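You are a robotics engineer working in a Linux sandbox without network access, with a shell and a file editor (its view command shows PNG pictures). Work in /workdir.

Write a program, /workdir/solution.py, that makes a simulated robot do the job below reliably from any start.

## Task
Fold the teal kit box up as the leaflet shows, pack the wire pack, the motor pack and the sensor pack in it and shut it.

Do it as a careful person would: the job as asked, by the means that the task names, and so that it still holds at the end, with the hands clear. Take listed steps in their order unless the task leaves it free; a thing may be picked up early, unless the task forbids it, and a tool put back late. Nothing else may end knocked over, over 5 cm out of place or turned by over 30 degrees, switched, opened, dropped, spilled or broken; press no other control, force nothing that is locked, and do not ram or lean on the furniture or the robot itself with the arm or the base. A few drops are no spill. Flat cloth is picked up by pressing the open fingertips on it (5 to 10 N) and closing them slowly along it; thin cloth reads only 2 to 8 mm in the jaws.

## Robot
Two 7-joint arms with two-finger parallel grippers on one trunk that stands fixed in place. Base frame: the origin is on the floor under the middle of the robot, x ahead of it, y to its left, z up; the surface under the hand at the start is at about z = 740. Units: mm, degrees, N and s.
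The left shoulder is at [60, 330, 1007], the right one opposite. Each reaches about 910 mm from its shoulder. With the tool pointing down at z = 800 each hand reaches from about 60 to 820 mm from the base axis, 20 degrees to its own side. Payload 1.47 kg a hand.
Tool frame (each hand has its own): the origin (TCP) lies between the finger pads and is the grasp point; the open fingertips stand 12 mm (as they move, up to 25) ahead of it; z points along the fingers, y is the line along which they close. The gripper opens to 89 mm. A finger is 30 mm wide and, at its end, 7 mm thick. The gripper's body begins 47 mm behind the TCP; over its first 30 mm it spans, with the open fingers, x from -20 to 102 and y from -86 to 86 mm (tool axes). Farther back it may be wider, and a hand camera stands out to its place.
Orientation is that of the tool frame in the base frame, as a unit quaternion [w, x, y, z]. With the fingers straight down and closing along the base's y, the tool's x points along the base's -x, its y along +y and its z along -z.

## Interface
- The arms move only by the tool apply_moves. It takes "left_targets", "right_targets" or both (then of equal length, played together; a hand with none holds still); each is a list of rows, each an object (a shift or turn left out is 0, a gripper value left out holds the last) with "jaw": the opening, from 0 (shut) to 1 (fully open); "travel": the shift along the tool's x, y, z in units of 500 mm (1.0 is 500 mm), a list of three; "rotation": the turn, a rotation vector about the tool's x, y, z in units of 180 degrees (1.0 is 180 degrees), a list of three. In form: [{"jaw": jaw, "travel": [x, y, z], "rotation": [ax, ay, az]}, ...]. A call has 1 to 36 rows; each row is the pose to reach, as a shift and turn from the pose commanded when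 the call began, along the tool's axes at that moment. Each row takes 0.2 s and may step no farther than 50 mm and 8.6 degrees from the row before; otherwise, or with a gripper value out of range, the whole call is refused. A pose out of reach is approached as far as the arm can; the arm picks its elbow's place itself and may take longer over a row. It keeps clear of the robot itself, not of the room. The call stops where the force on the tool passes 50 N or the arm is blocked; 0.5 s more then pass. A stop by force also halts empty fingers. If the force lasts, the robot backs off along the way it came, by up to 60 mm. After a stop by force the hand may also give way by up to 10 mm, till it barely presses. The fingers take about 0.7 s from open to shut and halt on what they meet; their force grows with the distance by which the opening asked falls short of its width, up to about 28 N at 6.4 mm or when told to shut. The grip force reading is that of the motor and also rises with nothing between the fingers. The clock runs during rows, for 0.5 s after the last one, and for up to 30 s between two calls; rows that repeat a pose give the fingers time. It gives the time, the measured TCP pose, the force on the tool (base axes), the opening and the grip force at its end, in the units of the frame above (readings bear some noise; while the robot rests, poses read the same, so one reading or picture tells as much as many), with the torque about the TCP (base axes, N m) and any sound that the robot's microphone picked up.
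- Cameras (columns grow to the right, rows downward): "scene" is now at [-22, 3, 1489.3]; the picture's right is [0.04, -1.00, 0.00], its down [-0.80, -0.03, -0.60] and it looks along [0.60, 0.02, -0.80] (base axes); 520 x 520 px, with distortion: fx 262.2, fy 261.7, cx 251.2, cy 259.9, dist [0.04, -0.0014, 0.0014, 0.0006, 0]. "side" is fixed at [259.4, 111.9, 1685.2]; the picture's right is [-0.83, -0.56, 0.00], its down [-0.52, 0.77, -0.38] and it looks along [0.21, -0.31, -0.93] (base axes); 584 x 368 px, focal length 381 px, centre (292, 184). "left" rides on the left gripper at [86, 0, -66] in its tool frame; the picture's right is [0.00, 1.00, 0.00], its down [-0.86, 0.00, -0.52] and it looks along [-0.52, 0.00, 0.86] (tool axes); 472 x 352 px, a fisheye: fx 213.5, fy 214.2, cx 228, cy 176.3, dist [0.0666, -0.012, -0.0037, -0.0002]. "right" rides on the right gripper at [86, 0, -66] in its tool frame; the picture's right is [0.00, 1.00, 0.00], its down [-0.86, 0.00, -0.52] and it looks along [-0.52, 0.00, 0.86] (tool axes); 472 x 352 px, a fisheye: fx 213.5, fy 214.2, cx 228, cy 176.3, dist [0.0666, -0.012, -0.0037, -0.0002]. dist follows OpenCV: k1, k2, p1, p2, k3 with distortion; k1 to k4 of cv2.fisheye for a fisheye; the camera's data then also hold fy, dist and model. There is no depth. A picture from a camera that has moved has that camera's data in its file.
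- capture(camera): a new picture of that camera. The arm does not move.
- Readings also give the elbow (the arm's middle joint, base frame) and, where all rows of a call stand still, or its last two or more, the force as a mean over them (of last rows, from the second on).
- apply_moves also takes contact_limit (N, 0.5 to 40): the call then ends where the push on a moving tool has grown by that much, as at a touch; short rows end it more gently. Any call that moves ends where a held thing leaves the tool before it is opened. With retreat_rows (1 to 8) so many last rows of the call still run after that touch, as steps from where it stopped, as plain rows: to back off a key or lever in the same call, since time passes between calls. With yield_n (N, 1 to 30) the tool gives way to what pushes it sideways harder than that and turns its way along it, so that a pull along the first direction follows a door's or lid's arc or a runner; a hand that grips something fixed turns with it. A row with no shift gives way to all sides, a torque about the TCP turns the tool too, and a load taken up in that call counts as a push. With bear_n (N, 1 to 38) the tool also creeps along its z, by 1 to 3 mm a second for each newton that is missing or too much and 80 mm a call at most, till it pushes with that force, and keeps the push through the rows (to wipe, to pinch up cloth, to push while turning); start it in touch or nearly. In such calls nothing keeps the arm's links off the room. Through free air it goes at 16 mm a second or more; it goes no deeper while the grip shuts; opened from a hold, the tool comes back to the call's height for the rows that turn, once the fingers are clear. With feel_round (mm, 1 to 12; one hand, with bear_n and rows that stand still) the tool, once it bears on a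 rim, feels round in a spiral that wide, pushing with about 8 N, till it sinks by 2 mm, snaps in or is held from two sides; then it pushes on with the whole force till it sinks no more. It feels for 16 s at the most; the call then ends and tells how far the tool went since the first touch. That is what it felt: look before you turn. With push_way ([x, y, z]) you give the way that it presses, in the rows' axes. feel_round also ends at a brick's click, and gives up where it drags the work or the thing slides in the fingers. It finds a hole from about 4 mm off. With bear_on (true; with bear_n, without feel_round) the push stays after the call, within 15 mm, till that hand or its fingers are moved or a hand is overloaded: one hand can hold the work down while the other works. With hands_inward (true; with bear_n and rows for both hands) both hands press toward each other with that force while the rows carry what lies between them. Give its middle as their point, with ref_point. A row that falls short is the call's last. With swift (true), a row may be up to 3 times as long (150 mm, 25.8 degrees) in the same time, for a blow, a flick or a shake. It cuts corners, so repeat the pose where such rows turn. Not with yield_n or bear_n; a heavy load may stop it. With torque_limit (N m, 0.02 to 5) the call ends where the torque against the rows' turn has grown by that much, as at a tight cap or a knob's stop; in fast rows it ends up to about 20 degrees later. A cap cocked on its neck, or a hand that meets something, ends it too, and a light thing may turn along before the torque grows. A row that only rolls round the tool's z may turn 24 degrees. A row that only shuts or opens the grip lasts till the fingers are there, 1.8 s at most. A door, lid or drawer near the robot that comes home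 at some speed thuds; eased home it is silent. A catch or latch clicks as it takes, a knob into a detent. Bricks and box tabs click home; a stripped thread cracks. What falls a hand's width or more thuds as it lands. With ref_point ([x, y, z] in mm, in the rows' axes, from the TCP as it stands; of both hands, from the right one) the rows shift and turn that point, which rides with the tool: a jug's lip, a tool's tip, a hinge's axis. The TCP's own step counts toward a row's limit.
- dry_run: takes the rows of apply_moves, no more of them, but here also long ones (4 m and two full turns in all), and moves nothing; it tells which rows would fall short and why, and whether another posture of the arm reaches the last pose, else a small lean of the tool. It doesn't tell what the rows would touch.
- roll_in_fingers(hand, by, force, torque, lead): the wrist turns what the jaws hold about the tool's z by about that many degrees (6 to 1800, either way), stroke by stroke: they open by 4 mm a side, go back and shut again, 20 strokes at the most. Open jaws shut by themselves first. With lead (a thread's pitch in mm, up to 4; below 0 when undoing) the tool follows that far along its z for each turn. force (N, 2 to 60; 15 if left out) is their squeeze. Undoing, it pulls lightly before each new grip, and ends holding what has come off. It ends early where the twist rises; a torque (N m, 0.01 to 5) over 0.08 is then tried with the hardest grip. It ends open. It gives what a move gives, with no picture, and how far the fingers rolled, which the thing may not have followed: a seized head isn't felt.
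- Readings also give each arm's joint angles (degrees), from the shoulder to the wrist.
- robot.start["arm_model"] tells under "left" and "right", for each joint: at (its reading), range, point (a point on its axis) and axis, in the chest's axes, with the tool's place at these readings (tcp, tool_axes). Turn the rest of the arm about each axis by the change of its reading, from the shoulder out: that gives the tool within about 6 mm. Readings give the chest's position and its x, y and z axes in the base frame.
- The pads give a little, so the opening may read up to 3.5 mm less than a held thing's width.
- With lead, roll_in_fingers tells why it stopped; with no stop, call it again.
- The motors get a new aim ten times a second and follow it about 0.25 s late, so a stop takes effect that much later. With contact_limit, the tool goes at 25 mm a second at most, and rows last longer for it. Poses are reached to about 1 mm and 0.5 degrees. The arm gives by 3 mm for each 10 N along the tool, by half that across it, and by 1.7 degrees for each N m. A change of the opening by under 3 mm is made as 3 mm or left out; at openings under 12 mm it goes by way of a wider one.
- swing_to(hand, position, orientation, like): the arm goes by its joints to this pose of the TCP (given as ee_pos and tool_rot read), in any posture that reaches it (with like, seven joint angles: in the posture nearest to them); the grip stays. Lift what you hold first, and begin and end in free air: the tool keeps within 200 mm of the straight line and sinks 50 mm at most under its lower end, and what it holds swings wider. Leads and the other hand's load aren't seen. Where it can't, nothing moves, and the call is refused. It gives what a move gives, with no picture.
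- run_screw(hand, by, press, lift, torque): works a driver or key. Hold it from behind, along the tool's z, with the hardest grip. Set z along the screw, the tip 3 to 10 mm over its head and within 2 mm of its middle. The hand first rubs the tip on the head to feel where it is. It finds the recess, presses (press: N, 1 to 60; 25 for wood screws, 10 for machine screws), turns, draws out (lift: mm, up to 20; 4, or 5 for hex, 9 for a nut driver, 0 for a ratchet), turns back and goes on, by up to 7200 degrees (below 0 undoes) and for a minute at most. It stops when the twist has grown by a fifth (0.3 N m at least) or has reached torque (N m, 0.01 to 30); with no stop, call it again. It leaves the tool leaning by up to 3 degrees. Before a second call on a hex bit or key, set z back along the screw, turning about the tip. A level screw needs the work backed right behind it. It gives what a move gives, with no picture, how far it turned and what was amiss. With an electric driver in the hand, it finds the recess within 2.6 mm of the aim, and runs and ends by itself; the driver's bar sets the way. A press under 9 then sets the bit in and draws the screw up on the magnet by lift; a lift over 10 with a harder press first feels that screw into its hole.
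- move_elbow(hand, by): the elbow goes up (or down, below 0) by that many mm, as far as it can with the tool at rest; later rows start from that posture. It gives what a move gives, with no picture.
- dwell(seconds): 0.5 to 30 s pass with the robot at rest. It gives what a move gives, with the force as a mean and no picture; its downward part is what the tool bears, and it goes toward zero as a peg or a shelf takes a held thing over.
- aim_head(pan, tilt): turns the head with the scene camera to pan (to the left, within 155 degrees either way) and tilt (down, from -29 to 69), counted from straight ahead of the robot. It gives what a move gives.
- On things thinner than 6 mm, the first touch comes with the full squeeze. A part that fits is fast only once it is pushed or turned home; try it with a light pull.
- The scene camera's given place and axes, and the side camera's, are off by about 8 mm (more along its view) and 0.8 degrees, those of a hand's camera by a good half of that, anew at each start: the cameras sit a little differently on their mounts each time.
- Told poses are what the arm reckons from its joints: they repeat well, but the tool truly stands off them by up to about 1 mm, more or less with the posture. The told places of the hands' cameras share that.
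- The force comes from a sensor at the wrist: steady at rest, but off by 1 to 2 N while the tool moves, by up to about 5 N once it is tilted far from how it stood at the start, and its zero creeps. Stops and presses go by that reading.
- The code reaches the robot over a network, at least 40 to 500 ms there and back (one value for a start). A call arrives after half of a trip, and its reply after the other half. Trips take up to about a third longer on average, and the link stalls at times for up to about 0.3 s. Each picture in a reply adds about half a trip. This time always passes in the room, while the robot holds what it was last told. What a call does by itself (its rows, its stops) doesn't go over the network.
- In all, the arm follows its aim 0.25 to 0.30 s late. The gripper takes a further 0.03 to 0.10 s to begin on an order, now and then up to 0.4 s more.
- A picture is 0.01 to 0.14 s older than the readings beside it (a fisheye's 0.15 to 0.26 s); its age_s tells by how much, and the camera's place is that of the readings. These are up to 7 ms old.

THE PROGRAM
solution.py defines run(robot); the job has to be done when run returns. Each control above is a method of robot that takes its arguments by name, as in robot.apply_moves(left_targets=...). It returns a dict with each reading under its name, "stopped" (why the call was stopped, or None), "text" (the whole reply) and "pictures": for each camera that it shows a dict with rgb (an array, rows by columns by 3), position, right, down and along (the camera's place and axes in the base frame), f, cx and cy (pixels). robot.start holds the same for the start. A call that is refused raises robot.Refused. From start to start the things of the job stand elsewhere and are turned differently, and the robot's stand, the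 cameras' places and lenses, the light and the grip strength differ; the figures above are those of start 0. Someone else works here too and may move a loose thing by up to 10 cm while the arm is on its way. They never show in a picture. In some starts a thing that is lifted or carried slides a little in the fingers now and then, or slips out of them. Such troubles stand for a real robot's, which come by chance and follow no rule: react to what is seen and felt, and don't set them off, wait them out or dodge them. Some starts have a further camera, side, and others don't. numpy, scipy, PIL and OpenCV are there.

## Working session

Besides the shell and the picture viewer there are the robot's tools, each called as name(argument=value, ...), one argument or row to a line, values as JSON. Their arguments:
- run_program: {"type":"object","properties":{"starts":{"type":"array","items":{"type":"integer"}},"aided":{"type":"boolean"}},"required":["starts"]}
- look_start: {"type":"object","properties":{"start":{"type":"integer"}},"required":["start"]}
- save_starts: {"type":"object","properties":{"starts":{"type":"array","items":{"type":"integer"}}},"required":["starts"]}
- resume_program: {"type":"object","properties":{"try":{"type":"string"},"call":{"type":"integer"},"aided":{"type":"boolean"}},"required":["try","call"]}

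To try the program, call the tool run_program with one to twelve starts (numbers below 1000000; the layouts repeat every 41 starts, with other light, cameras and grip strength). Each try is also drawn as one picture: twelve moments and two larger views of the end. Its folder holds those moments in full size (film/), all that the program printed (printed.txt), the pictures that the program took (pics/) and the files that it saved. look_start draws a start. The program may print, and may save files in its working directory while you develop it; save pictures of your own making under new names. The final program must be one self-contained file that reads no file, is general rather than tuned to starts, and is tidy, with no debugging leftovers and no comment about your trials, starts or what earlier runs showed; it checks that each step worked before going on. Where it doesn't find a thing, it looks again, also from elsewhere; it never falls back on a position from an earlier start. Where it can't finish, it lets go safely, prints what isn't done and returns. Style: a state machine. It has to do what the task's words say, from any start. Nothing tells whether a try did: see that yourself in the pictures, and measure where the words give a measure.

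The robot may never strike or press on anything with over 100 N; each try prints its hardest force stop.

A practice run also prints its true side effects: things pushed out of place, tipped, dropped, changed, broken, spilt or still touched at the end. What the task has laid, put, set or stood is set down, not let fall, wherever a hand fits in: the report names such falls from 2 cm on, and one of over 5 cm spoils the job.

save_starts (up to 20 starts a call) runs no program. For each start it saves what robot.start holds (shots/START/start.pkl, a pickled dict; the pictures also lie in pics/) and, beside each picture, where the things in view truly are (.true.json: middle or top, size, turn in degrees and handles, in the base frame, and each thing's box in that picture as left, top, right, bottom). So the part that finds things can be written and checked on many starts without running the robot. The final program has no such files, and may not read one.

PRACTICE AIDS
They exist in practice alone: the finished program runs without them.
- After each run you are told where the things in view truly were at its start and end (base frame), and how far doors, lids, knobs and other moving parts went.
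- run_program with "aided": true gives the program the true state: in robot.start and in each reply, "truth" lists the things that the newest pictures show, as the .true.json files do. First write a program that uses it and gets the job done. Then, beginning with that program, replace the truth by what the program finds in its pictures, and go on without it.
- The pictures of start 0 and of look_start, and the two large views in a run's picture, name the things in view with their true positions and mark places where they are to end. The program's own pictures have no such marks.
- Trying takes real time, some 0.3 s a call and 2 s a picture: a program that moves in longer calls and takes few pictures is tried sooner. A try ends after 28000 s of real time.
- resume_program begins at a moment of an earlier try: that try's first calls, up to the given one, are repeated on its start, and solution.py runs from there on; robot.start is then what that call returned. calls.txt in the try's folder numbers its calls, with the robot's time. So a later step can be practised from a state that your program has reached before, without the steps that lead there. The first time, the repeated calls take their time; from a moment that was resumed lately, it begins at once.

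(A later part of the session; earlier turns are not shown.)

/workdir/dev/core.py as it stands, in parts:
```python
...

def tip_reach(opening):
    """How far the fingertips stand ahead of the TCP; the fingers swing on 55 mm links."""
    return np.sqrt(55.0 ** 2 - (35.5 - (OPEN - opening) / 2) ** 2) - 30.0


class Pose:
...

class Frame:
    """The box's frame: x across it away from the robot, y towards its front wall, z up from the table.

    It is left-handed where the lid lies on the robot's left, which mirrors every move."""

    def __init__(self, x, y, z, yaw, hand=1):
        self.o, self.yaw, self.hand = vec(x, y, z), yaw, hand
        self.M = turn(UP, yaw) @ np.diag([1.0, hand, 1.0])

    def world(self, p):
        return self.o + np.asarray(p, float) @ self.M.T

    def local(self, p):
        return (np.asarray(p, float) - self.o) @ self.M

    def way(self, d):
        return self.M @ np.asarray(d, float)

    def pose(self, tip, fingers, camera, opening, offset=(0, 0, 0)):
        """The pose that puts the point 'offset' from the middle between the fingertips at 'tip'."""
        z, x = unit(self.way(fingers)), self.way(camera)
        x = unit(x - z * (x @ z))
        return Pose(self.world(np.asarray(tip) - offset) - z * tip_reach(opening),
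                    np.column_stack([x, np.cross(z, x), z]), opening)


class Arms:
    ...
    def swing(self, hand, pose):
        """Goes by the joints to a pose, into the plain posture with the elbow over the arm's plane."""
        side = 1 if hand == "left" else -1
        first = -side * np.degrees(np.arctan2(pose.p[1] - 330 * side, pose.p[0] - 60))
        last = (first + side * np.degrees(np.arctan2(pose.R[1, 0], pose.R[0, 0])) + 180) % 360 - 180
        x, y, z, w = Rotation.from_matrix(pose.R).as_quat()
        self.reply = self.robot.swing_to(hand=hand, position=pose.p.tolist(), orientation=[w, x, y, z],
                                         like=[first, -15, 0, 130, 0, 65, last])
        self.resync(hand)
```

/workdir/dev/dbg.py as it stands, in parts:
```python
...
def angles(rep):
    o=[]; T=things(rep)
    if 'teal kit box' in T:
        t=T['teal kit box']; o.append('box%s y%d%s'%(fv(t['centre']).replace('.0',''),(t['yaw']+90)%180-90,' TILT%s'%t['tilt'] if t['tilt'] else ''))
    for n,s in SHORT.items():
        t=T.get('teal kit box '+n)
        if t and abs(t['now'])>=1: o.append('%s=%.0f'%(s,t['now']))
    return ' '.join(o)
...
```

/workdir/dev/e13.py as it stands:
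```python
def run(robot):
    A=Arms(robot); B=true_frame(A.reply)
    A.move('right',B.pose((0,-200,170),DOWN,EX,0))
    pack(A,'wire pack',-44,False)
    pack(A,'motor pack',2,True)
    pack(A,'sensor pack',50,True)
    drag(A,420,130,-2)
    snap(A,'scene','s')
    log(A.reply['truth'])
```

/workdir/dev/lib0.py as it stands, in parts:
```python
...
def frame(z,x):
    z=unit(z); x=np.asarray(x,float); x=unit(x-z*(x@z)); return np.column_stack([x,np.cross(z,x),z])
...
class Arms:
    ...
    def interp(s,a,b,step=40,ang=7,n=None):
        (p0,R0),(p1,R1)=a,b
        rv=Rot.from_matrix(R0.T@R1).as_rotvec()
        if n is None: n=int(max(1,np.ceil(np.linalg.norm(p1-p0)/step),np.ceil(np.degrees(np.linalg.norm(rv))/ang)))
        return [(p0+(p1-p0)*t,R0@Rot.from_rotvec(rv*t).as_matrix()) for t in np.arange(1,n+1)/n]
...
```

```bash
mkdir -p /workdir/src; cd /workdir/src; cat > a_base.py <<'EOF'
import cv2
import numpy as np
from scipy.ndimage import map_coordinates
from scipy.optimize import least_squares
from scipy.spatial.transform import Rotation

EX, EY, UP = np.eye(3)
DOWN = -UP


# ---------------------------------------------------------------- geometry

def vec(*v):
    return np.array(v, float)


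def norm(v):
    return float(np.linalg.norm(v))


def unit(v):
    return np.asarray(v, float) / norm(v)


def sind(a):
    return np.sin(np.radians(a))


def cosd(a):
    return np.cos(np.radians(a))


def wrap(a):
    return (a + 180) % 360 - 180


def heading(v):
    return np.degrees(np.arctan2(v[1], v[0]))


def turn(axis, degrees):
    return Rotation.from_rotvec(unit(axis) * np.radians(degrees)).as_matrix()


def leaning(toward, angle):
    """The way the fingers point when the hand leans over towards that side."""
    return DOWN * cosd(angle) - np.asarray(toward) * sind(angle)


def inside(outline, points, margin=0.0):
    """Which points lie within a convex outline, grown by the margin."""
    edges = np.roll(outline, -1, 0) - outline
    normals = edges[:, ::-1] * [1, -1] / np.linalg.norm(edges, axis=1)[:, None]
    normals *= np.sign(((outline - outline.mean(0)) * normals).sum(1))[:, None]
    return (points[..., :2] @ normals.T - (outline * normals).sum(1) <= margin).all(-1)


class Frame:
    """A level frame with its origin on the table."""

    def __init__(self, x, y, z, yaw):
        self.o, self.yaw, self.M = vec(x, y, z), wrap(yaw), turn(UP, yaw)

    def world(self, p):
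        return self.o + np.asarray(p, float) @ self.M.T

    def local(self, p):
        return (np.asarray(p, float) - self.o) @ self.M

    def way(self, d):
        return self.M @ np.asarray(d, float)

    def pose(self, tip, fingers, camera, opening):
        """The pose that puts the middle between the fingertips at 'tip'."""
        z, x = unit(self.way(fingers)), self.way(camera)
        x = unit(x - z * (x @ z))
        return Pose(self.world(tip) - z * tip_reach(opening), np.column_stack([x, np.cross(z, x), z]), opening)


EOF
cat > b_model.py <<'EOF'
# ---------------------------------------------------------------- the kit

# The box's frame: origin under the middle of its floor, y towards the front wall, x to the far side.
CARD = 3.0
PACKS = {"wire pack": (84.0, 36.0, 18.0), "motor pack": (56.0, 40.0, 22.0), "sensor pack": (62.0, 42.0, 18.0)}
SIDES = {"near": -1, "far": 1}
ENDS = {"back": -1, "front": 1}


class Panel:
    """A stiff piece of the flat blank, hinged to its parent; 'out' points from the crease to its free edge."""

    def __init__(self, parent, crease, out, outline):
        self.parent, self.out, self.outline = parent, out, np.array(outline, float)
        self.crease = out * abs(crease) + UP * CARD / 2


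def make_panels():
    def strip(y0, w0, y1, w1):
        return [(-w0, y0), (w0, y0), (w1, y1), (-w1, y1)]

    panels = {"floor": Panel(None, 0, EY, strip(-71.5, 86.5, 71.5, 86.5)),
              "front wall": Panel("floor", 71.5, EY, strip(71.5, 86, 122.5, 86)),
              "wall top": Panel("front wall", 122.5, EY, strip(122.5, 84, 129.5, 84)),
              "inner wall": Panel("wall top", 129.5, EY, strip(129.5, 83, 178.5, 80)),
              "back wall": Panel("floor", 71.5, -EY, strip(-71.5, 86, -123, 86)),
              "lid": Panel("back wall", 123, -EY, strip(-123, 82, -256, 82)),
              "flap": Panel("lid", 256, -EY, strip(-256, 77, -299, 67))}
    side = np.array([(86.5, -68), (137, -68), (137, 68), (86.5, 68)])
    ear = np.array([(89, 68), (135, 68), (135, 109), (125, 128), (89, 128)])
    wing = np.array([(82, -131), (92, -134), (102, -140), (112, -153), (125, -178), (125, -233), (82, -249)])
    tab = np.array([(30, 178.5), (62, 178.5), (62, 181), (30, 181)])
    for name, sx in SIDES.items():
        panels[f"{name} side"] = Panel("floor", 86.5, EX * sx, side * [sx, 1])
        panels[f"{name} wing"] = Panel("lid", 82, EX * sx, wing * [sx, 1])
        panels[f"{name} tab"] = Panel("inner wall", 178.5, EY, tab * [sx, 1])
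        for end, sy in ENDS.items():
            panels[f"{name} {end} ear"] = Panel(f"{name} side", 68, EY * sy, ear * [sx, sy])
    return panels


PANELS = make_panels()


def make_rim():
    """Points along the panels' outlines: panel, place, outward normal and whether the edge is a cut one."""
    owner, places, normals = [], [], []
    for i, panel in enumerate(PANELS.values()):
        for a, b in zip(panel.outline, np.roll(panel.outline, -1, 0)):
            n, normal = int(norm(b - a) / 6), unit((b - a)[::-1] * [1, -1])
            normal *= np.sign((a - panel.outline.mean(0)) @ normal)
            for k in range(n):
                owner.append(i)
                places.append([*(a + (b - a) * (k + 0.5) / n), CARD / 2])
                normals.append([*normal, 0])
    places, normals = np.array(places), np.array(normals)
    joined = np.any([inside(panel.outline, places + normals * 0.5) for panel in PANELS.values()], 0)
    return np.array(owner), places, normals, ~joined


RIM_OWNER, RIM_PLACE, RIM_NORMAL, RIM_CUT = make_rim()


class Box:
    """Where the box lies and how far each of its creases is folded."""

    def __init__(self, frame, angles=None):
        self.frame, self.angles = frame, dict(angles or dict.fromkeys(PANELS, 0.0))

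    def folded(self, angles):
        return Box(self.frame, {**self.angles, **angles})

    def placings(self):
        """For each panel, the turn and shift that take it from the flat blank to its place."""
        placed = {None: (self.frame.M, self.frame.o)}
        for name, panel in PANELS.items():
            R, t = placed[panel.parent]
            if self.angles[name]:
                fold = turn(np.cross(panel.out, UP), self.angles[name])
                R, t = R @ fold, t + R @ (panel.crease - fold @ panel.crease)
            placed[name] = R, t
        return np.array([placed[n][0] for n in PANELS]), np.array([placed[n][1] for n in PANELS])

    def outlines(self):
        return [np.insert(panel.outline, 2, CARD / 2, 1) @ R.T + t
                for panel, R, t in zip(PANELS.values(), *self.placings())]

    def rim(self, eye, which=slice(None)):
        """The rim points on those faces that the eye sees, with their outward normals and the faces' normals."""
        R, t = (x[RIM_OWNER[which]] for x in self.placings())
        points = np.einsum("nij,nj->ni", R, RIM_PLACE[which]) + t
        faces = R[:, :, 2] * np.sign(((eye - points) * R[:, :, 2]).sum(1))[:, None]
        return points + faces * CARD / 2, np.einsum("nij,nj->ni", R, RIM_NORMAL[which]), faces

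    def crossings(self, eye, points):
        """For each point and panel, at what share of the way to the point the sight line meets the panel."""
        shares = np.full((len(points), len(PANELS)), np.inf)
        for i, (panel, R, t) in enumerate(zip(PANELS.values(), *self.placings())):
            start, ways = (eye - t) @ R, (points - eye) @ R
            share = (CARD / 2 - start[2]) / np.where(np.abs(ways[:, 2]) < 1e-6, 1e-6, ways[:, 2])
            hit = inside(panel.outline, start + ways * share[:, None], 1.0) & (share > 0)
            shares[hit, i] = share[hit]
        return shares


EOF
cat > c_sight.py <<'EOF'
# ---------------------------------------------------------------- sight

class Camera:
    """A picture's camera; 'fix' shifts (mm) and turns (degrees) it on its mount."""

    def __init__(self, picture, fix):
        axes = np.array([picture[k] for k in ("right", "down", "along")], float)
        self.picture, self.eye = picture, picture["position"] + fix[:3] @ axes
        self.axes = Rotation.from_rotvec(np.radians(fix[3:])).as_matrix() @ axes

    def project(self, points):
        c = self.picture
        x, y, z = np.moveaxis((points - self.eye) @ self.axes.T, -1, 0)
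        k = c.get("dist", np.zeros(5))
        if c.get("model") == "fisheye":
            r = np.hypot(x, y) + 1e-9
            t = np.arctan2(r, z)
            bent = t * np.polyval([k[3], k[2], k[1], k[0], 1], t * t)
            u, v, lost = x / r * bent, y / r * bent, t > 1.05
        else:
            u, v = x / np.maximum(z, 1), y / np.maximum(z, 1)
            r2 = u * u + v * v
            g, lost = np.polyval([k[4], k[1], k[0], 1], r2), r2 > 4
            u, v = (u * g + 2 * k[2] * u * v + k[3] * (r2 + 2 * u * u),
                    v * g + k[2] * (r2 + 2 * v * v) + 2 * k[3] * u * v)
        return np.stack([c["cx"] + c["f"] * u, c["cy"] + c.get("fy", c["f"]) * v], -1), lost


class View:
    """One picture, balanced to neutral greys; 'hand' is the pose of the hand that carries the camera."""

    def __init__(self, name, picture, fixes, hand=None):
        self.name, self.picture, self.fixes, self.hand = name, picture, fixes, hand
        rgb = np.asarray(picture["rgb"], np.float32)
        pale = rgb.min(2)
        grey = np.median(rgb[(pale >= np.percentile(pale, 70)) & (rgb.max(2) < 250)], 0)
        self.rgb = rgb * (180 / grey).astype(np.float32)
        r, g, b = np.moveaxis(cv2.GaussianBlur(self.rgb, (0, 0), 0.5), 2, 0)
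        self.green = g - r
        self.tint = np.where((b < 1.35 * g + 4) & (b > 0.6 * g - 4), self.green / (g + 10), 0)
        self.colours = {"box": self.tint > 0.3,
                        "wire pack": (g > 2 * b + 10) & (r > g) & (r < 1.7 * g),
                        "motor pack": (r > 1.8 * g + 10) & (r > 1.8 * b + 10) & (g < 1.5 * b + 8),
                        "sensor pack": (b > 1.35 * g + 6) & (b > 1.7 * r + 6)}

    @property
    def camera(self):
        return Camera(self.picture, self.fixes[self.name])

    def pixels(self, points):
        """Where points show, and whether they do: within the picture and not behind the hand itself."""
        camera = self.camera
        uv, lost = camera.project(points)
        seen = ~lost & (uv > 3).all(-1) & (uv < np.array(self.rgb.shape[1::-1]) - 4).all(-1)
        if self.hand is not None:
            eye, ways = (camera.eye - self.hand.p) @ self.hand.R, (points - camera.eye) @ self.hand.R
            share = (17 - eye[0]) / np.minimum(ways[..., 0], -1e-6)
            y, z = eye[1] + ways[..., 1] * share, eye[2] + ways[..., 2] * share
            breadth = self.hand.opening / 2 + np.interp(z, [-45, -25, 10], [70, 30, 18])
            seen &= ~((share < 1) & (z < tip_reach(self.hand.opening) + 22) & (np.abs(y) < breadth))
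        return uv, seen

    def flatten(self, image, chart):
        """The image as it lies on the chart's plane, and where that plane is seen."""
        uv, seen = self.pixels(chart.points)
        uv = uv.astype(np.float32)
        return cv2.remap(image.astype(np.float32), uv[..., 0], uv[..., 1], cv2.INTER_LINEAR), seen

    def edges(self, box, reach):
        """Looks across the box's rim for the end of the teal, up to 'reach' pixels from where it should be."""
        eye = self.camera.eye
        points, normals, faces = box.rim(eye)
        uv, seen = self.pixels(points)
        along = self.pixels(points + np.cross(normals, faces))[0] - uv
        along /= np.linalg.norm(along, axis=1)[:, None] + 1e-9
        across = along[:, ::-1] * [1, -1]
        scale = ((self.pixels(points + normals)[0] - uv) * across).sum(1)
        across *= np.sign(scale)[:, None]
        shares = box.crossings(eye, points - normals * 2)
        shares[np.arange(len(points)), RIM_OWNER] = np.inf
        beyond = points + normals * (3 / np.maximum(np.abs(scale), 0.1))[:, None]
        skyline = np.isinf(box.crossings(eye, beyond).min(1))
        cut_shows = RIM_CUT & (((eye - points) * normals).sum(1) > 0.5 * np.linalg.norm(eye - points, axis=1))
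        due = np.flatnonzero(seen & (shares.min(1) > 0.99) & (np.abs(scale) > 0.08) & (skyline | cut_shows))

        steps = np.arange(-reach - 3, reach + 3.1, 0.5)
        line = uv[due, None] + across[due, None] * steps[:, None]
        green, tint = (sum(map_coordinates(image, (line + along[due, None] * d).T[::-1], order=1, mode="nearest")
                           for d in (-1, 0, 1)).T / 3 for image in (self.green, self.tint))
        drop = np.maximum(green[:, :-2] - green[:, 2:], 0)
        rows, mid = np.arange(len(due)), np.arange(6, len(steps) - 6)
        before = np.maximum(tint[:, mid - 3], tint[:, mid - 5])
        after = np.minimum(tint[:, mid + 1], np.minimum(tint[:, mid + 3], tint[:, mid + 5]))
        peak = (drop[:, mid - 1] >= drop[:, mid - 2]) & (drop[:, mid - 1] >= drop[:, mid])
        merit = np.where(peak & (before > 0.3) & (after < 0.65 * before),
                         drop[:, mid - 1] * (1 - 0.5 * (steps[mid] / reach) ** 2), 0)
        best = mid[merit.argmax(1)] if len(due) else mid[:0]
        window = best[:, None] + np.arange(-2, 3)
        weights = drop[rows[:, None], window - 1] + 1e-6
        shift = (weights * steps[window]).sum(1) / weights.sum(1)
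        found = merit.max(1) > 4
        return Edges(due, found, uv[due] + across[due] * shift[:, None], across[due], skyline[due])


class Edges:
    """The rim points that a view should show, and those of them that were found in it."""

    def __init__(self, due, found, pixels, across, skyline):
        self.due, self.which, self.pixels, self.across = due, due[found], pixels[found], across[found]
        self.trust = np.where(skyline[found], 1.0, 0.4) * np.where(RIM_CUT[self.which], 1.0, 0.5)

    def misses(self, box, camera):
        uv = camera.project(box.rim(camera.eye, self.which)[0])[0]
        return ((uv - self.pixels) * self.across).sum(1)


class Chart:
    """A grid on a level plane: rows run along the frame's x, columns along its y."""

    def __init__(self, frame, xs, ys, step, height=0.0):
        self.frame, self.step, self.corner = frame, step, vec(xs[0], ys[0])
        x, y = np.meshgrid(np.arange(*xs, step), np.arange(*ys, step), indexing="ij")
        self.places = np.stack([x, y, np.full(x.shape, height)], -1)
        self.points = frame.world(self.places)

    def paint(self, outlines, margin=0.0):
        """The cells that outlines (in the base frame) cover, grown by the margin."""
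        image = np.zeros(self.points.shape[:2], np.uint8)
        for outline in outlines:
            cells = (self.frame.local(outline)[:, :2] - self.corner)[:, ::-1] / self.step
            cv2.fillPoly(image, [np.round(cells * 16).astype(np.int32)], 1, shift=4)
        return self.clearance(image > 0) <= margin

    def clearance(self, taken):
        return cv2.distanceTransform((~taken).astype(np.uint8), cv2.DIST_L2, 5) * self.step


def cast(eye, points, z):
    """Where the sight lines through the points meet the level z."""
    return eye + (points - eye) * ((z - eye[2]) / (points[:, 2] - eye[2]))[:, None]


def fit_box(views, box, creases=(), calibrate=False, reaches=(10, 5, 2.5, 2)):
    """Fits the box's place, the named creases and, if asked, the cameras' mounts to the views."""
    cameras = sorted({view.name for view in views}) if calibrate else []
    fixes, n = views[0].fixes, 3 + len(creases)
    state = np.concatenate([box.frame.o[:2], [box.frame.yaw], [box.angles[c] for c in creases]]
                           + [fixes[c] for c in cameras])
    prior = np.concatenate([state[:n], np.zeros(6 * len(cameras))])
    spread = np.concatenate([[60, 60, 20], [12] * len(creases)] + [[4, 4, 6, 0.5, 0.5, 0.5]] * len(cameras))

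    def unpack(x):
        for i, c in enumerate(cameras):
            fixes[c] = x[n + 6 * i:n + 6 * i + 6].copy()
        return Box(Frame(x[0], x[1], box.frame.o[2], x[2]), {**box.angles, **dict(zip(creases, x[3:]))})

    def misses(x):
        trial = unpack(x)
        return np.concatenate([e.misses(trial, view.camera) for e, view in zip(edges, views)])

    for reach in reaches:
        edges = [view.edges(unpack(state), reach) for view in views]
        trust = np.concatenate([e.trust for e in edges])
        miss = misses(state)
        slopes = np.stack([(misses(state + d) - miss) / 0.01 for d in np.eye(len(state)) * 0.01], 1)
        step = np.zeros(len(state))
        for width in (1.0, 0.5, 0.25, 0.25):
            weights = trust / (1 + ((miss + slopes @ step) / (width * reach)) ** 2)
            step = -np.linalg.solve(slopes.T * weights @ slopes + np.diag(1 / spread ** 2),
                                    slopes.T @ (weights * miss) + (state - prior) / spread ** 2)
        state = state + step
    return unpack(state)


def support(view, box, panels=PANELS, reach=2):
    """How many points of those panels' rim the view should show, and how many of them it does."""
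    edges, wanted = view.edges(box, reach), [i for i, name in enumerate(PANELS) if name in panels]
    return np.isin(RIM_OWNER[edges.due], wanted).sum(), np.isin(RIM_OWNER[edges.which], wanted).sum()


def agreement(view, box, panels=PANELS):
    due, found = support(view, box, panels)
    return found / (due + 2)


def scan_crease(view, box, name, angles):
    """The box with that crease at the angle which the view bears out best."""
    def merit(trial):
        due, found = support(view, trial, reach=3)
        return 1.5 * found - 0.5 * due
    return max((box.folded({name: float(a)}) for a in angles), key=merit)


def search_box(view, box, turns):
    """Searches the whole table top for the box's shape, tried at the given turns from its last heading."""
    z, step = box.frame.o[2], 5.0
    chart = Chart(Frame(0, 0, z, 0), (-200, 1250), (-1000, 850), step)
    teal, seen = view.flatten(view.colours["box"], chart)
    scene = np.where(seen, teal - 0.4, 0).astype(np.float32)
    stencil = Chart(Frame(*box.frame.o, 0), (-340, 341), (-340, 341), step)
    best = -np.inf, box
    for yaw in box.frame.yaw + np.asarray(turns):
        shadows = [cast(view.camera.eye, o, z) for o in Box(Frame(*box.frame.o, yaw), box.angles).outlines()]
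        shape = 2.0 * stencil.paint(shadows) - stencil.paint(shadows, 15)
        _, merit, _, (column, row) = cv2.minMaxLoc(cv2.matchTemplate(scene, shape.astype(np.float32), cv2.TM_CCORR))
        if merit > best[0]:
            x, y = chart.corner - stencil.corner + vec(row, column) * step
            best = merit, Box(Frame(x, y, z, yaw), box.angles)
    return best[1]


def pack_corners(name, frame):
    length, width, height = PACKS[name]
    ring = [(1, 1), (1, -1), (-1, -1), (-1, 1)]
    return frame.world([(a * length / 2, b * width / 2, h) for h in (0, height) for a, b in ring])


def find_pack(view, name, near, radius):
    """The pack's frame, and by how much the outline of its colour misfits; None where it doesn't show."""
    length, width, height = PACKS[name]
    step = max(1.0, radius / 200)
    chart = Chart(Frame(*near, 0), (-radius, radius), (-radius, radius), step, height)
    colour, seen = view.flatten(view.colours[name], chart)
    size = int(8 / step) | 1
    mask = cv2.morphologyEx(((colour > 0.5) & seen).astype(np.uint8), cv2.MORPH_CLOSE, np.ones((size, size), np.uint8))
    count, labels, stats, _ = cv2.connectedComponentsWithStats(mask)
    ways = np.stack([cosd(np.arange(0, 360, 15)), sind(np.arange(0, 360, 15))])
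    eye, best = view.camera.eye, None
    for i in range(1, count):
        if not 0.3 < stats[i, cv2.CC_STAT_AREA] * step ** 2 / (length * width) < 3:
            continue
        cells = chart.points[labels == i][:, :2]
        extent = (cells @ ways).max(0)

        def misfit(x):
            corners = cast(eye, pack_corners(name, Frame(x[0], x[1], near[2], x[2])), near[2] + height)
            return (corners[:, :2] @ ways).max(0) + x[3] - extent

        for yaw in (0, 60, 120):
            result = least_squares(misfit, [*cells.mean(0), yaw, 0], max_nfev=15)
            error = np.sqrt(np.mean(result.fun ** 2)) + 0.3 * abs(result.x[3])
            if best is None or error < best[1]:
                best = Frame(result.x[0], result.x[1], near[2], result.x[2]), error
    return best


EOF
cat > t_sight.py <<'EOF'
import sys,pickle,json,time,glob
src=''.join(open('/workdir/src/'+f).read() for f in ('a_base.py','b_model.py','c_sight.py'))
core=open('/workdir/dev/core.py').read()
exec(src); exec('OPEN=88.8\n'+core[core.index('def tip_reach'):core.index('class Frame')])
from PIL import Image
np.set_printoptions(precision=2,suppress=True,linewidth=200)
def truth(s):
    T={}
    for f in glob.glob('/workdir/shots/%d/pics/*.true.json'%s):
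        d=json.load(open(f))
        for t in (d if isinstance(d,list) else d.get('things',d)): T[t['name']]=t
    return T
def draw(view,box,k=2,reach=2):
    im=cv2.resize(np.asarray(view.picture['rgb']),None,fx=k,fy=k,interpolation=cv2.INTER_CUBIC)
    e=view.edges(box,reach); uv=view.camera.project(box.rim(view.camera.eye)[0])[0]
    for i in e.due: cv2.circle(im,tuple(np.round((uv[i]+0.5)*k-0.5).astype(int)),1,(255,255,0) if i in e.which else (255,0,0),-1)
    return im
EOF
cat > t1.py <<'EOF'
exec(open('/workdir/src/t_sight.py').read())
for s in range(41):
    r=pickle.load(open('/workdir/shots/%d/start.pkl'%s,'rb')); T=truth(s)
    fx={c:np.zeros(6) for c in ('left','right','scene')}
    t0=time.time()
    v=View('scene',r['pictures']['scene'],fx)
    b=search_box(v,Box(Frame(400,0,740,0)),range(0,360,5)); b=fit_box([v],b,reaches=(5,3,2))
    t=T['teal kit box']; o='%2d d(%3.0f %3.0f %4.1f) ag%.2f'%(s,b.frame.o[0]-t['centre'][0],b.frame.o[1]-t['centre'][1],wrap(b.frame.yaw-t['yaw']-180),agreement(v,b))
    for n in PACKS:
        p=find_pack(v,n,b.frame.o,600); t=T[n]
        o+=' | none' if p is None else ' | %3.0f %3.0f %3.0f e%.1f'%(p[0].o[0]-t['centre'][0],p[0].o[1]-t['centre'][1],(p[0].yaw-t['yaw']+90)%180-90,p[1])
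    print(o,'%.1fs'%(time.time()-t0))
EOF
python t1.py
```

```text
 0 d(-15   6  0.2) ag0.89 | -16   3  -1 e4.7 | -20   2   2 e5.4 | -17   3   6 e3.7 0.3s
 1 d( 19  18  0.5) ag0.76 |  20  18   2 e7.0 |  14  18  -1 e4.3 |  17  19   4 e3.5 0.2s
 2 d(  9 -13 -0.3) ag0.98 |  10 -13   0 e4.4 |   7 -15 -33 e6.6 |  11 -15  -5 e4.2 0.2s
 3 d(  0   4 -0.3) ag0.91 |   2   6   2 e3.7 |   2   7  -3 e3.1 |   2   8   0 e2.5 0.2s
 4 d(  5  13  0.3) ag0.91 |   4  15   0 e3.6 |   6  15  -8 e3.9 |   7  16   1 e3.5 0.2s
 5 d( -9  11  0.7) ag0.91 | -12  17  -1 e3.7 |  -9  18   3 e3.8 |  -7  18   1 e3.0 0.2s
 6 d( 17  -4  1.2) ag0.75 |  18   1   5 e3.7 |  12   0   2 e2.8 |  23   4   1 e2.4 0.2s
 7 d(  9   3  1.1) ag0.91 |   5   5  -1 e3.6 |   9   6  -0 e4.3 |   7   5  -1 e2.5 0.2s
 8 d(  8  14  0.4) ag0.90 |   5  13  -3 e3.3 |   9  16  11 e3.8 |   6  14  -9 e3.5 0.2s
 9 d( 17  14 -1.1) ag0.89 |  20  12   3 e4.8 |  21  12  17 e6.7 |  23  12  -0 e2.7 0.2s
10 d(  3  -4  0.9) ag0.91 |   1  -3   1 e4.4 |   3  -2  -0 e3.4 |   5  -2  -1 e2.7 0.2s
11 d(  8   0  0.5) ag0.87 |   4  -5   2 e3.9 |   3  -5  14 e4.6 |   4  -5   0 e3.3 0.2s
12 d(  9  -3  0.4) ag0.91 |  12   0   5 e3.6 |  10   1   1 e2.6 |  18  -0  -5 e3.6 0.2s
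13 d( -7  -2 -1.3) ag0.64 |  -3   1  -1 e4.9 |  -7  -5   7 e4.5 |  -2  -3  -1 e3.3 0.2s
14 d( -2  12  0.1) ag0.90 |  -3  12  -0 e5.3 |  -3  11  -4 e4.2 |  -1  11   0 e2.8 0.2s
15 d( -8  -2 -0.1) ag0.90 |  -3  -1  -2 e4.6 |  -5  -3  -2 e5.3 |  -8  -7  -6 e5.5 0.2s
16 d( -2  -1 -0.7) ag0.97 |   1  -2   0 e3.0 |   2  -3   2 e3.0 |   3  -5  -0 e2.5 0.2s
17 d(  4  -5  0.1) ag0.92 |   2  -2   4 e4.7 |   6  -2  -9 e5.3 |   6  -0   2 e3.5 0.2s
18 d(-16  -3  0.8) ag0.90 | -26  -9  -1 e4.4 | -21  -8  -2 e3.6 | -25  -6   1 e3.5 0.2s
19 d( 13  -0 -0.3) ag0.89 |  11  -3   5 e3.8 |  13  -5  -2 e3.5 |  12  -4   6 e3.5 0.2s
20 d(  5   5 -0.9) ag0.90 |   8   5   0 e3.0 |  14   5  11 e4.6 |  11   4  -5 e2.7 0.2s
21 d(  3   1 -0.6) ag0.92 |   4   2   2 e3.2 |   4   3 -27 e5.6 |  10   2   4 e3.2 0.2s
22 d(  8   2 -0.4) ag0.91 |   7   5  -3 e3.2 |  10   6 -24 e5.2 |  12   6   1 e3.8 0.2s
23 d(  7  -1 -0.2) ag0.90 |   4  -3  -4 e5.3 |   5  -3  -4 e4.1 |   6  -3  -2 e3.0 0.2s
24 d( 13   0 -0.1) ag0.90 |  10   5   3 e2.9 |  20   6  17 e4.2 |  15   6  -1 e2.4 0.2s
25 d(-11   3 -0.1) ag0.90 | -10   4  -1 e4.7 |  -7   5  -1 e4.3 |  -7   4  23 e6.1 0.2s
26 d( 11  -6  0.1) ag0.89 |  14  -4   3 e2.9 |  14  -5   2 e2.7 |  13  -3   1 e1.6 0.2s
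27 d( -6  -7  0.4) ag0.90 | -12  -7   1 e4.7 | -10  -9  -2 e3.7 | -12 -11  11 e5.1 0.2s
28 d( -9   6 -0.2) ag0.91 | -13   2   1 e5.0 |  -9   4  -1 e2.7 | -11   3   9 e3.8 0.2s
29 d( 15   6 -0.2) ag0.98 |  18   9   0 e4.0 |  17   9  -3 e4.7 |  19  10  -1 e2.1 0.2s
30 d( -2  -2  0.3) ag0.75 |  -4   2   3 e3.5 |  -3  -0  -1 e2.7 |  -1   3 -12 e4.2 0.2s
31 d(  9  18 -0.8) ag0.86 |  12  14  -1 e3.1 |  15  13   2 e2.7 |  15  13  -0 e2.7 0.2s
32 d(-10 -25 -0.2) ag0.80 | -10 -22  -1 e3.0 |  -9 -23  -1 e3.7 |  -6 -24  -6 e2.3 0.2s
33 d(-16  -0 -0.2) ag0.91 | -28  -9   1 e5.5 | -20  -8   8 e4.2 | -21  -8   5 e4.0 0.2s
34 d( -3 -14  0.6) ag0.90 |  -9 -15  -1 e4.0 | -10 -15  -4 e4.9 |  -7 -13  19 e6.3 0.2s
35 d( -9   1  0.8) ag0.91 | -13   2  -2 e3.4 | -12   1  -8 e5.0 | -12   4  -8 e4.2 0.2s
36 d(  5  12 -0.2) ag0.90 |   3  13   6 e4.1 |   5  14  -6 e3.5 |   5  13   2 e2.6 0.2s
37 d( -0   9  0.7) ag0.90 |  -5   7  -1 e4.1 |  -5   9  20 e5.2 |  -5  11  -1 e2.5 0.2s
38 d( 11  -4 -0.5) ag0.90 |  14  -1  -3 e4.1 |  20  -1  -4 e4.1 |  13   1  -4 e2.5 0.2s
39 d( 13  11 -0.1) ag0.91 |  13  14   0 e4.2 |  14  11  -5 e4.2 |  17  12   2 e4.0 0.2s
40 d(  0  -2  0.3) ag0.91 |   0   2   3 e3.5 |   1   3 -13 e5.0 |   5  -0  -0 e3.5 0.2s
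```

```bash
cd /workdir; ls; ls src dev; wc -l src/* dev/*.py | tail -50; cat src/a_base.py src/b_model.py
```

```text
L
__pycache__
clear.py
dev
pics
runs
shots
solution.py
src
start0
summ.py
v
dev:
core.py
dbg.py
e1.py
e10.py
e11.py
e12.py
e13.py
e14.py
e15.py
e2.py
e3.py
e4.py
e5.py
e6.py
e7.py
e8.py
e9.py
g1.py
lib0.py
mont.py
prim0.py
prim1.py
prim2.py
prim3.py
prim4.py
vis.py

src:
a_base.py
b_model.py
c_sight.py
t1.py
t_sight.py
   79 src/a_base.py
  105 src/b_model.py
  246 src/c_sight.py
   12 src/t1.py
   17 src/t_sight.py
  158 dev/core.py
   43 dev/dbg.py
   18 dev/e1.py
   19 dev/e10.py
    8 dev/e11.py
   21 dev/e12.py
    9 dev/e13.py
    9 dev/e14.py
   12 dev/e15.py
   20 dev/e2.py
   42 dev/e3.py
   31 dev/e4.py
   57 dev/e5.py
   32 dev/e6.py
   92 dev/e7.py
   41 dev/e8.py
   15 dev/e9.py
    9 dev/g1.py
   75 dev/lib0.py
   13 dev/mont.py
   19 dev/prim0.py
   26 dev/prim1.py
   87 dev/prim2.py
  162 dev/prim3.py
  105 dev/prim4.py
   34 dev/vis.py
 1616 total
import cv2
import numpy as np
from scipy.ndimage import map_coordinates
from scipy.optimize import least_squares
from scipy.spatial.transform import Rotation

EX, EY, UP = np.eye(3)
DOWN = -UP


# ---------------------------------------------------------------- geometry

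def vec(*v):
    return np.array(v, float)


def norm(v):
    return float(np.linalg.norm(v))


def unit(v):
    return np.asarray(v, float) / norm(v)


def sind(a):
    return np.sin(np.radians(a))


def cosd(a):
    return np.cos(np.radians(a))


def wrap(a):
    return (a + 180) % 360 - 180


def heading(v):
    return np.degrees(np.arctan2(v[1], v[0]))


def turn(axis, degrees):
    return Rotation.from_rotvec(unit(axis) * np.radians(degrees)).as_matrix()


def leaning(toward, angle):
    """The way the fingers point when the hand leans over towards that side."""
    return DOWN * cosd(angle) - np.asarray(toward) * sind(angle)


def inside(outline, points, margin=0.0):
    """Which points lie within a convex outline, grown by the margin."""
    edges = np.roll(outline, -1, 0) - outline
    normals = edges[:, ::-1] * [1, -1] / np.linalg.norm(edges, axis=1)[:, None]
    normals *= np.sign(((outline - outline.mean(0)) * normals).sum(1))[:, None]
    return (points[..., :2] @ normals.T - (outline * normals).sum(1) <= margin).all(-1)


class Frame:
    """A level frame with its origin on the table."""

    def __init__(self, x, y, z, yaw):
        self.o, self.yaw, self.M = vec(x, y, z), wrap(yaw), turn(UP, yaw)

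    def world(self, p):
        return self.o + np.asarray(p, float) @ self.M.T

    def local(self, p):
        return (np.asarray(p, float) - self.o) @ self.M

    def way(self, d):
        return self.M @ np.asarray(d, float)

    def pose(self, tip, fingers, camera, opening):
        """The pose that puts the middle between the fingertips at 'tip'."""
        z, x = unit(self.way(fingers)), self.way(camera)
        x = unit(x - z * (x @ z))
        return Pose(self.world(tip) - z * tip_reach(opening), np.column_stack([x, np.cross(z, x), z]), opening)


# ---------------------------------------------------------------- the kit

# The box's frame: origin under the middle of its floor, y towards the front wall, x to the far side.
CARD = 3.0
PACKS = {"wire pack": (84.0, 36.0, 18.0), "motor pack": (56.0, 40.0, 22.0), "sensor pack": (62.0, 42.0, 18.0)}
SIDES = {"near": -1, "far": 1}
ENDS = {"back": -1, "front": 1}


class Panel:
    """A stiff piece of the flat blank, hinged to its parent; 'out' points from the crease to its free edge."""

    def __init__(self, parent, crease, out, outline):
        self.parent, self.out, self.outline = parent, out, np.array(outline, float)
        self.crease = out * abs(crease) + UP * CARD / 2


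def make_panels():
    def strip(y0, w0, y1, w1):
        return [(-w0, y0), (w0, y0), (w1, y1), (-w1, y1)]

    panels = {"floor": Panel(None, 0, EY, strip(-71.5, 86.5, 71.5, 86.5)),
              "front wall": Panel("floor", 71.5, EY, strip(71.5, 86, 122.5, 86)),
              "wall top": Panel("front wall", 122.5, EY, strip(122.5, 84, 129.5, 84)),
              "inner wall": Panel("wall top", 129.5, EY, strip(129.5, 83, 178.5, 80)),
              "back wall": Panel("floor", 71.5, -EY, strip(-71.5, 86, -123, 86)),
              "lid": Panel("back wall", 123, -EY, strip(-123, 82, -256, 82)),
              "flap": Panel("lid", 256, -EY, strip(-256, 77, -299, 67))}
    side = np.array([(86.5, -68), (137, -68), (137, 68), (86.5, 68)])
    ear = np.array([(89, 68), (135, 68), (135, 109), (125, 128), (89, 128)])
    wing = np.array([(82, -131), (92, -134), (102, -140), (112, -153), (125, -178), (125, -233), (82, -249)])
    tab = np.array([(30, 178.5), (62, 178.5), (62, 181), (30, 181)])
    for name, sx in SIDES.items():
        panels[f"{name} side"] = Panel("floor", 86.5, EX * sx, side * [sx, 1])
        panels[f"{name} wing"] = Panel("lid", 82, EX * sx, wing * [sx, 1])
        panels[f"{name} tab"] = Panel("inner wall", 178.5, EY, tab * [sx, 1])
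        for end, sy in ENDS.items():
            panels[f"{name} {end} ear"] = Panel(f"{name} side", 68, EY * sy, ear * [sx, sy])
    return panels


PANELS = make_panels()


def make_rim():
    """Points along the panels' outlines: panel, place, outward normal and whether the edge is a cut one."""
    owner, places, normals = [], [], []
    for i, panel in enumerate(PANELS.values()):
        for a, b in zip(panel.outline, np.roll(panel.outline, -1, 0)):
            n, normal = int(norm(b - a) / 6), unit((b - a)[::-1] * [1, -1])
            normal *= np.sign((a - panel.outline.mean(0)) @ normal)
            for k in range(n):
                owner.append(i)
                places.append([*(a + (b - a) * (k + 0.5) / n), CARD / 2])
                normals.append([*normal, 0])
    places, normals = np.array(places), np.array(normals)
    joined = np.any([inside(panel.outline, places + normals * 0.5) for panel in PANELS.values()], 0)
    return np.array(owner), places, normals, ~joined


RIM_OWNER, RIM_PLACE, RIM_NORMAL, RIM_CUT = make_rim()


class Box:
    """Where the box lies and how far each of its creases is folded."""

    def __init__(self, frame, angles=None):
        self.frame, self.angles = frame, dict(angles or dict.fromkeys(PANELS, 0.0))

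    def folded(self, angles):
        return Box(self.frame, {**self.angles, **angles})

    def placings(self):
        """For each panel, the turn and shift that take it from the flat blank to its place."""
        placed = {None: (self.frame.M, self.frame.o)}
        for name, panel in PANELS.items():
            R, t = placed[panel.parent]
            if self.angles[name]:
                fold = turn(np.cross(panel.out, UP), self.angles[name])
                R, t = R @ fold, t + R @ (panel.crease - fold @ panel.crease)
            placed[name] = R, t
        return np.array([placed[n][0] for n in PANELS]), np.array([placed[n][1] for n in PANELS])

    def outlines(self):
        return [np.insert(panel.outline, 2, CARD / 2, 1) @ R.T + t
                for panel, R, t in zip(PANELS.values(), *self.placings())]

    def rim(self, eye, which=slice(None)):
        """The rim points on those faces that the eye sees, with their outward normals and the faces' normals."""
        R, t = (x[RIM_OWNER[which]] for x in self.placings())
        points = np.einsum("nij,nj->ni", R, RIM_PLACE[which]) + t
        faces = R[:, :, 2] * np.sign(((eye - points) * R[:, :, 2]).sum(1))[:, None]
        return points + faces * CARD / 2, np.einsum("nij,nj->ni", R, RIM_NORMAL[which]), faces

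    def crossings(self, eye, points):
        """For each point and panel, at what share of the way to the point the sight line meets the panel."""
        shares = np.full((len(points), len(PANELS)), np.inf)
        for i, (panel, R, t) in enumerate(zip(PANELS.values(), *self.placings())):
            start, ways = (eye - t) @ R, (points - eye) @ R
            share = (CARD / 2 - start[2]) / np.where(np.abs(ways[:, 2]) < 1e-6, 1e-6, ways[:, 2])
            hit = inside(panel.outline, start + ways * share[:, None], 1.0) & (share > 0)
            shares[hit, i] = share[hit]
        return shares
```

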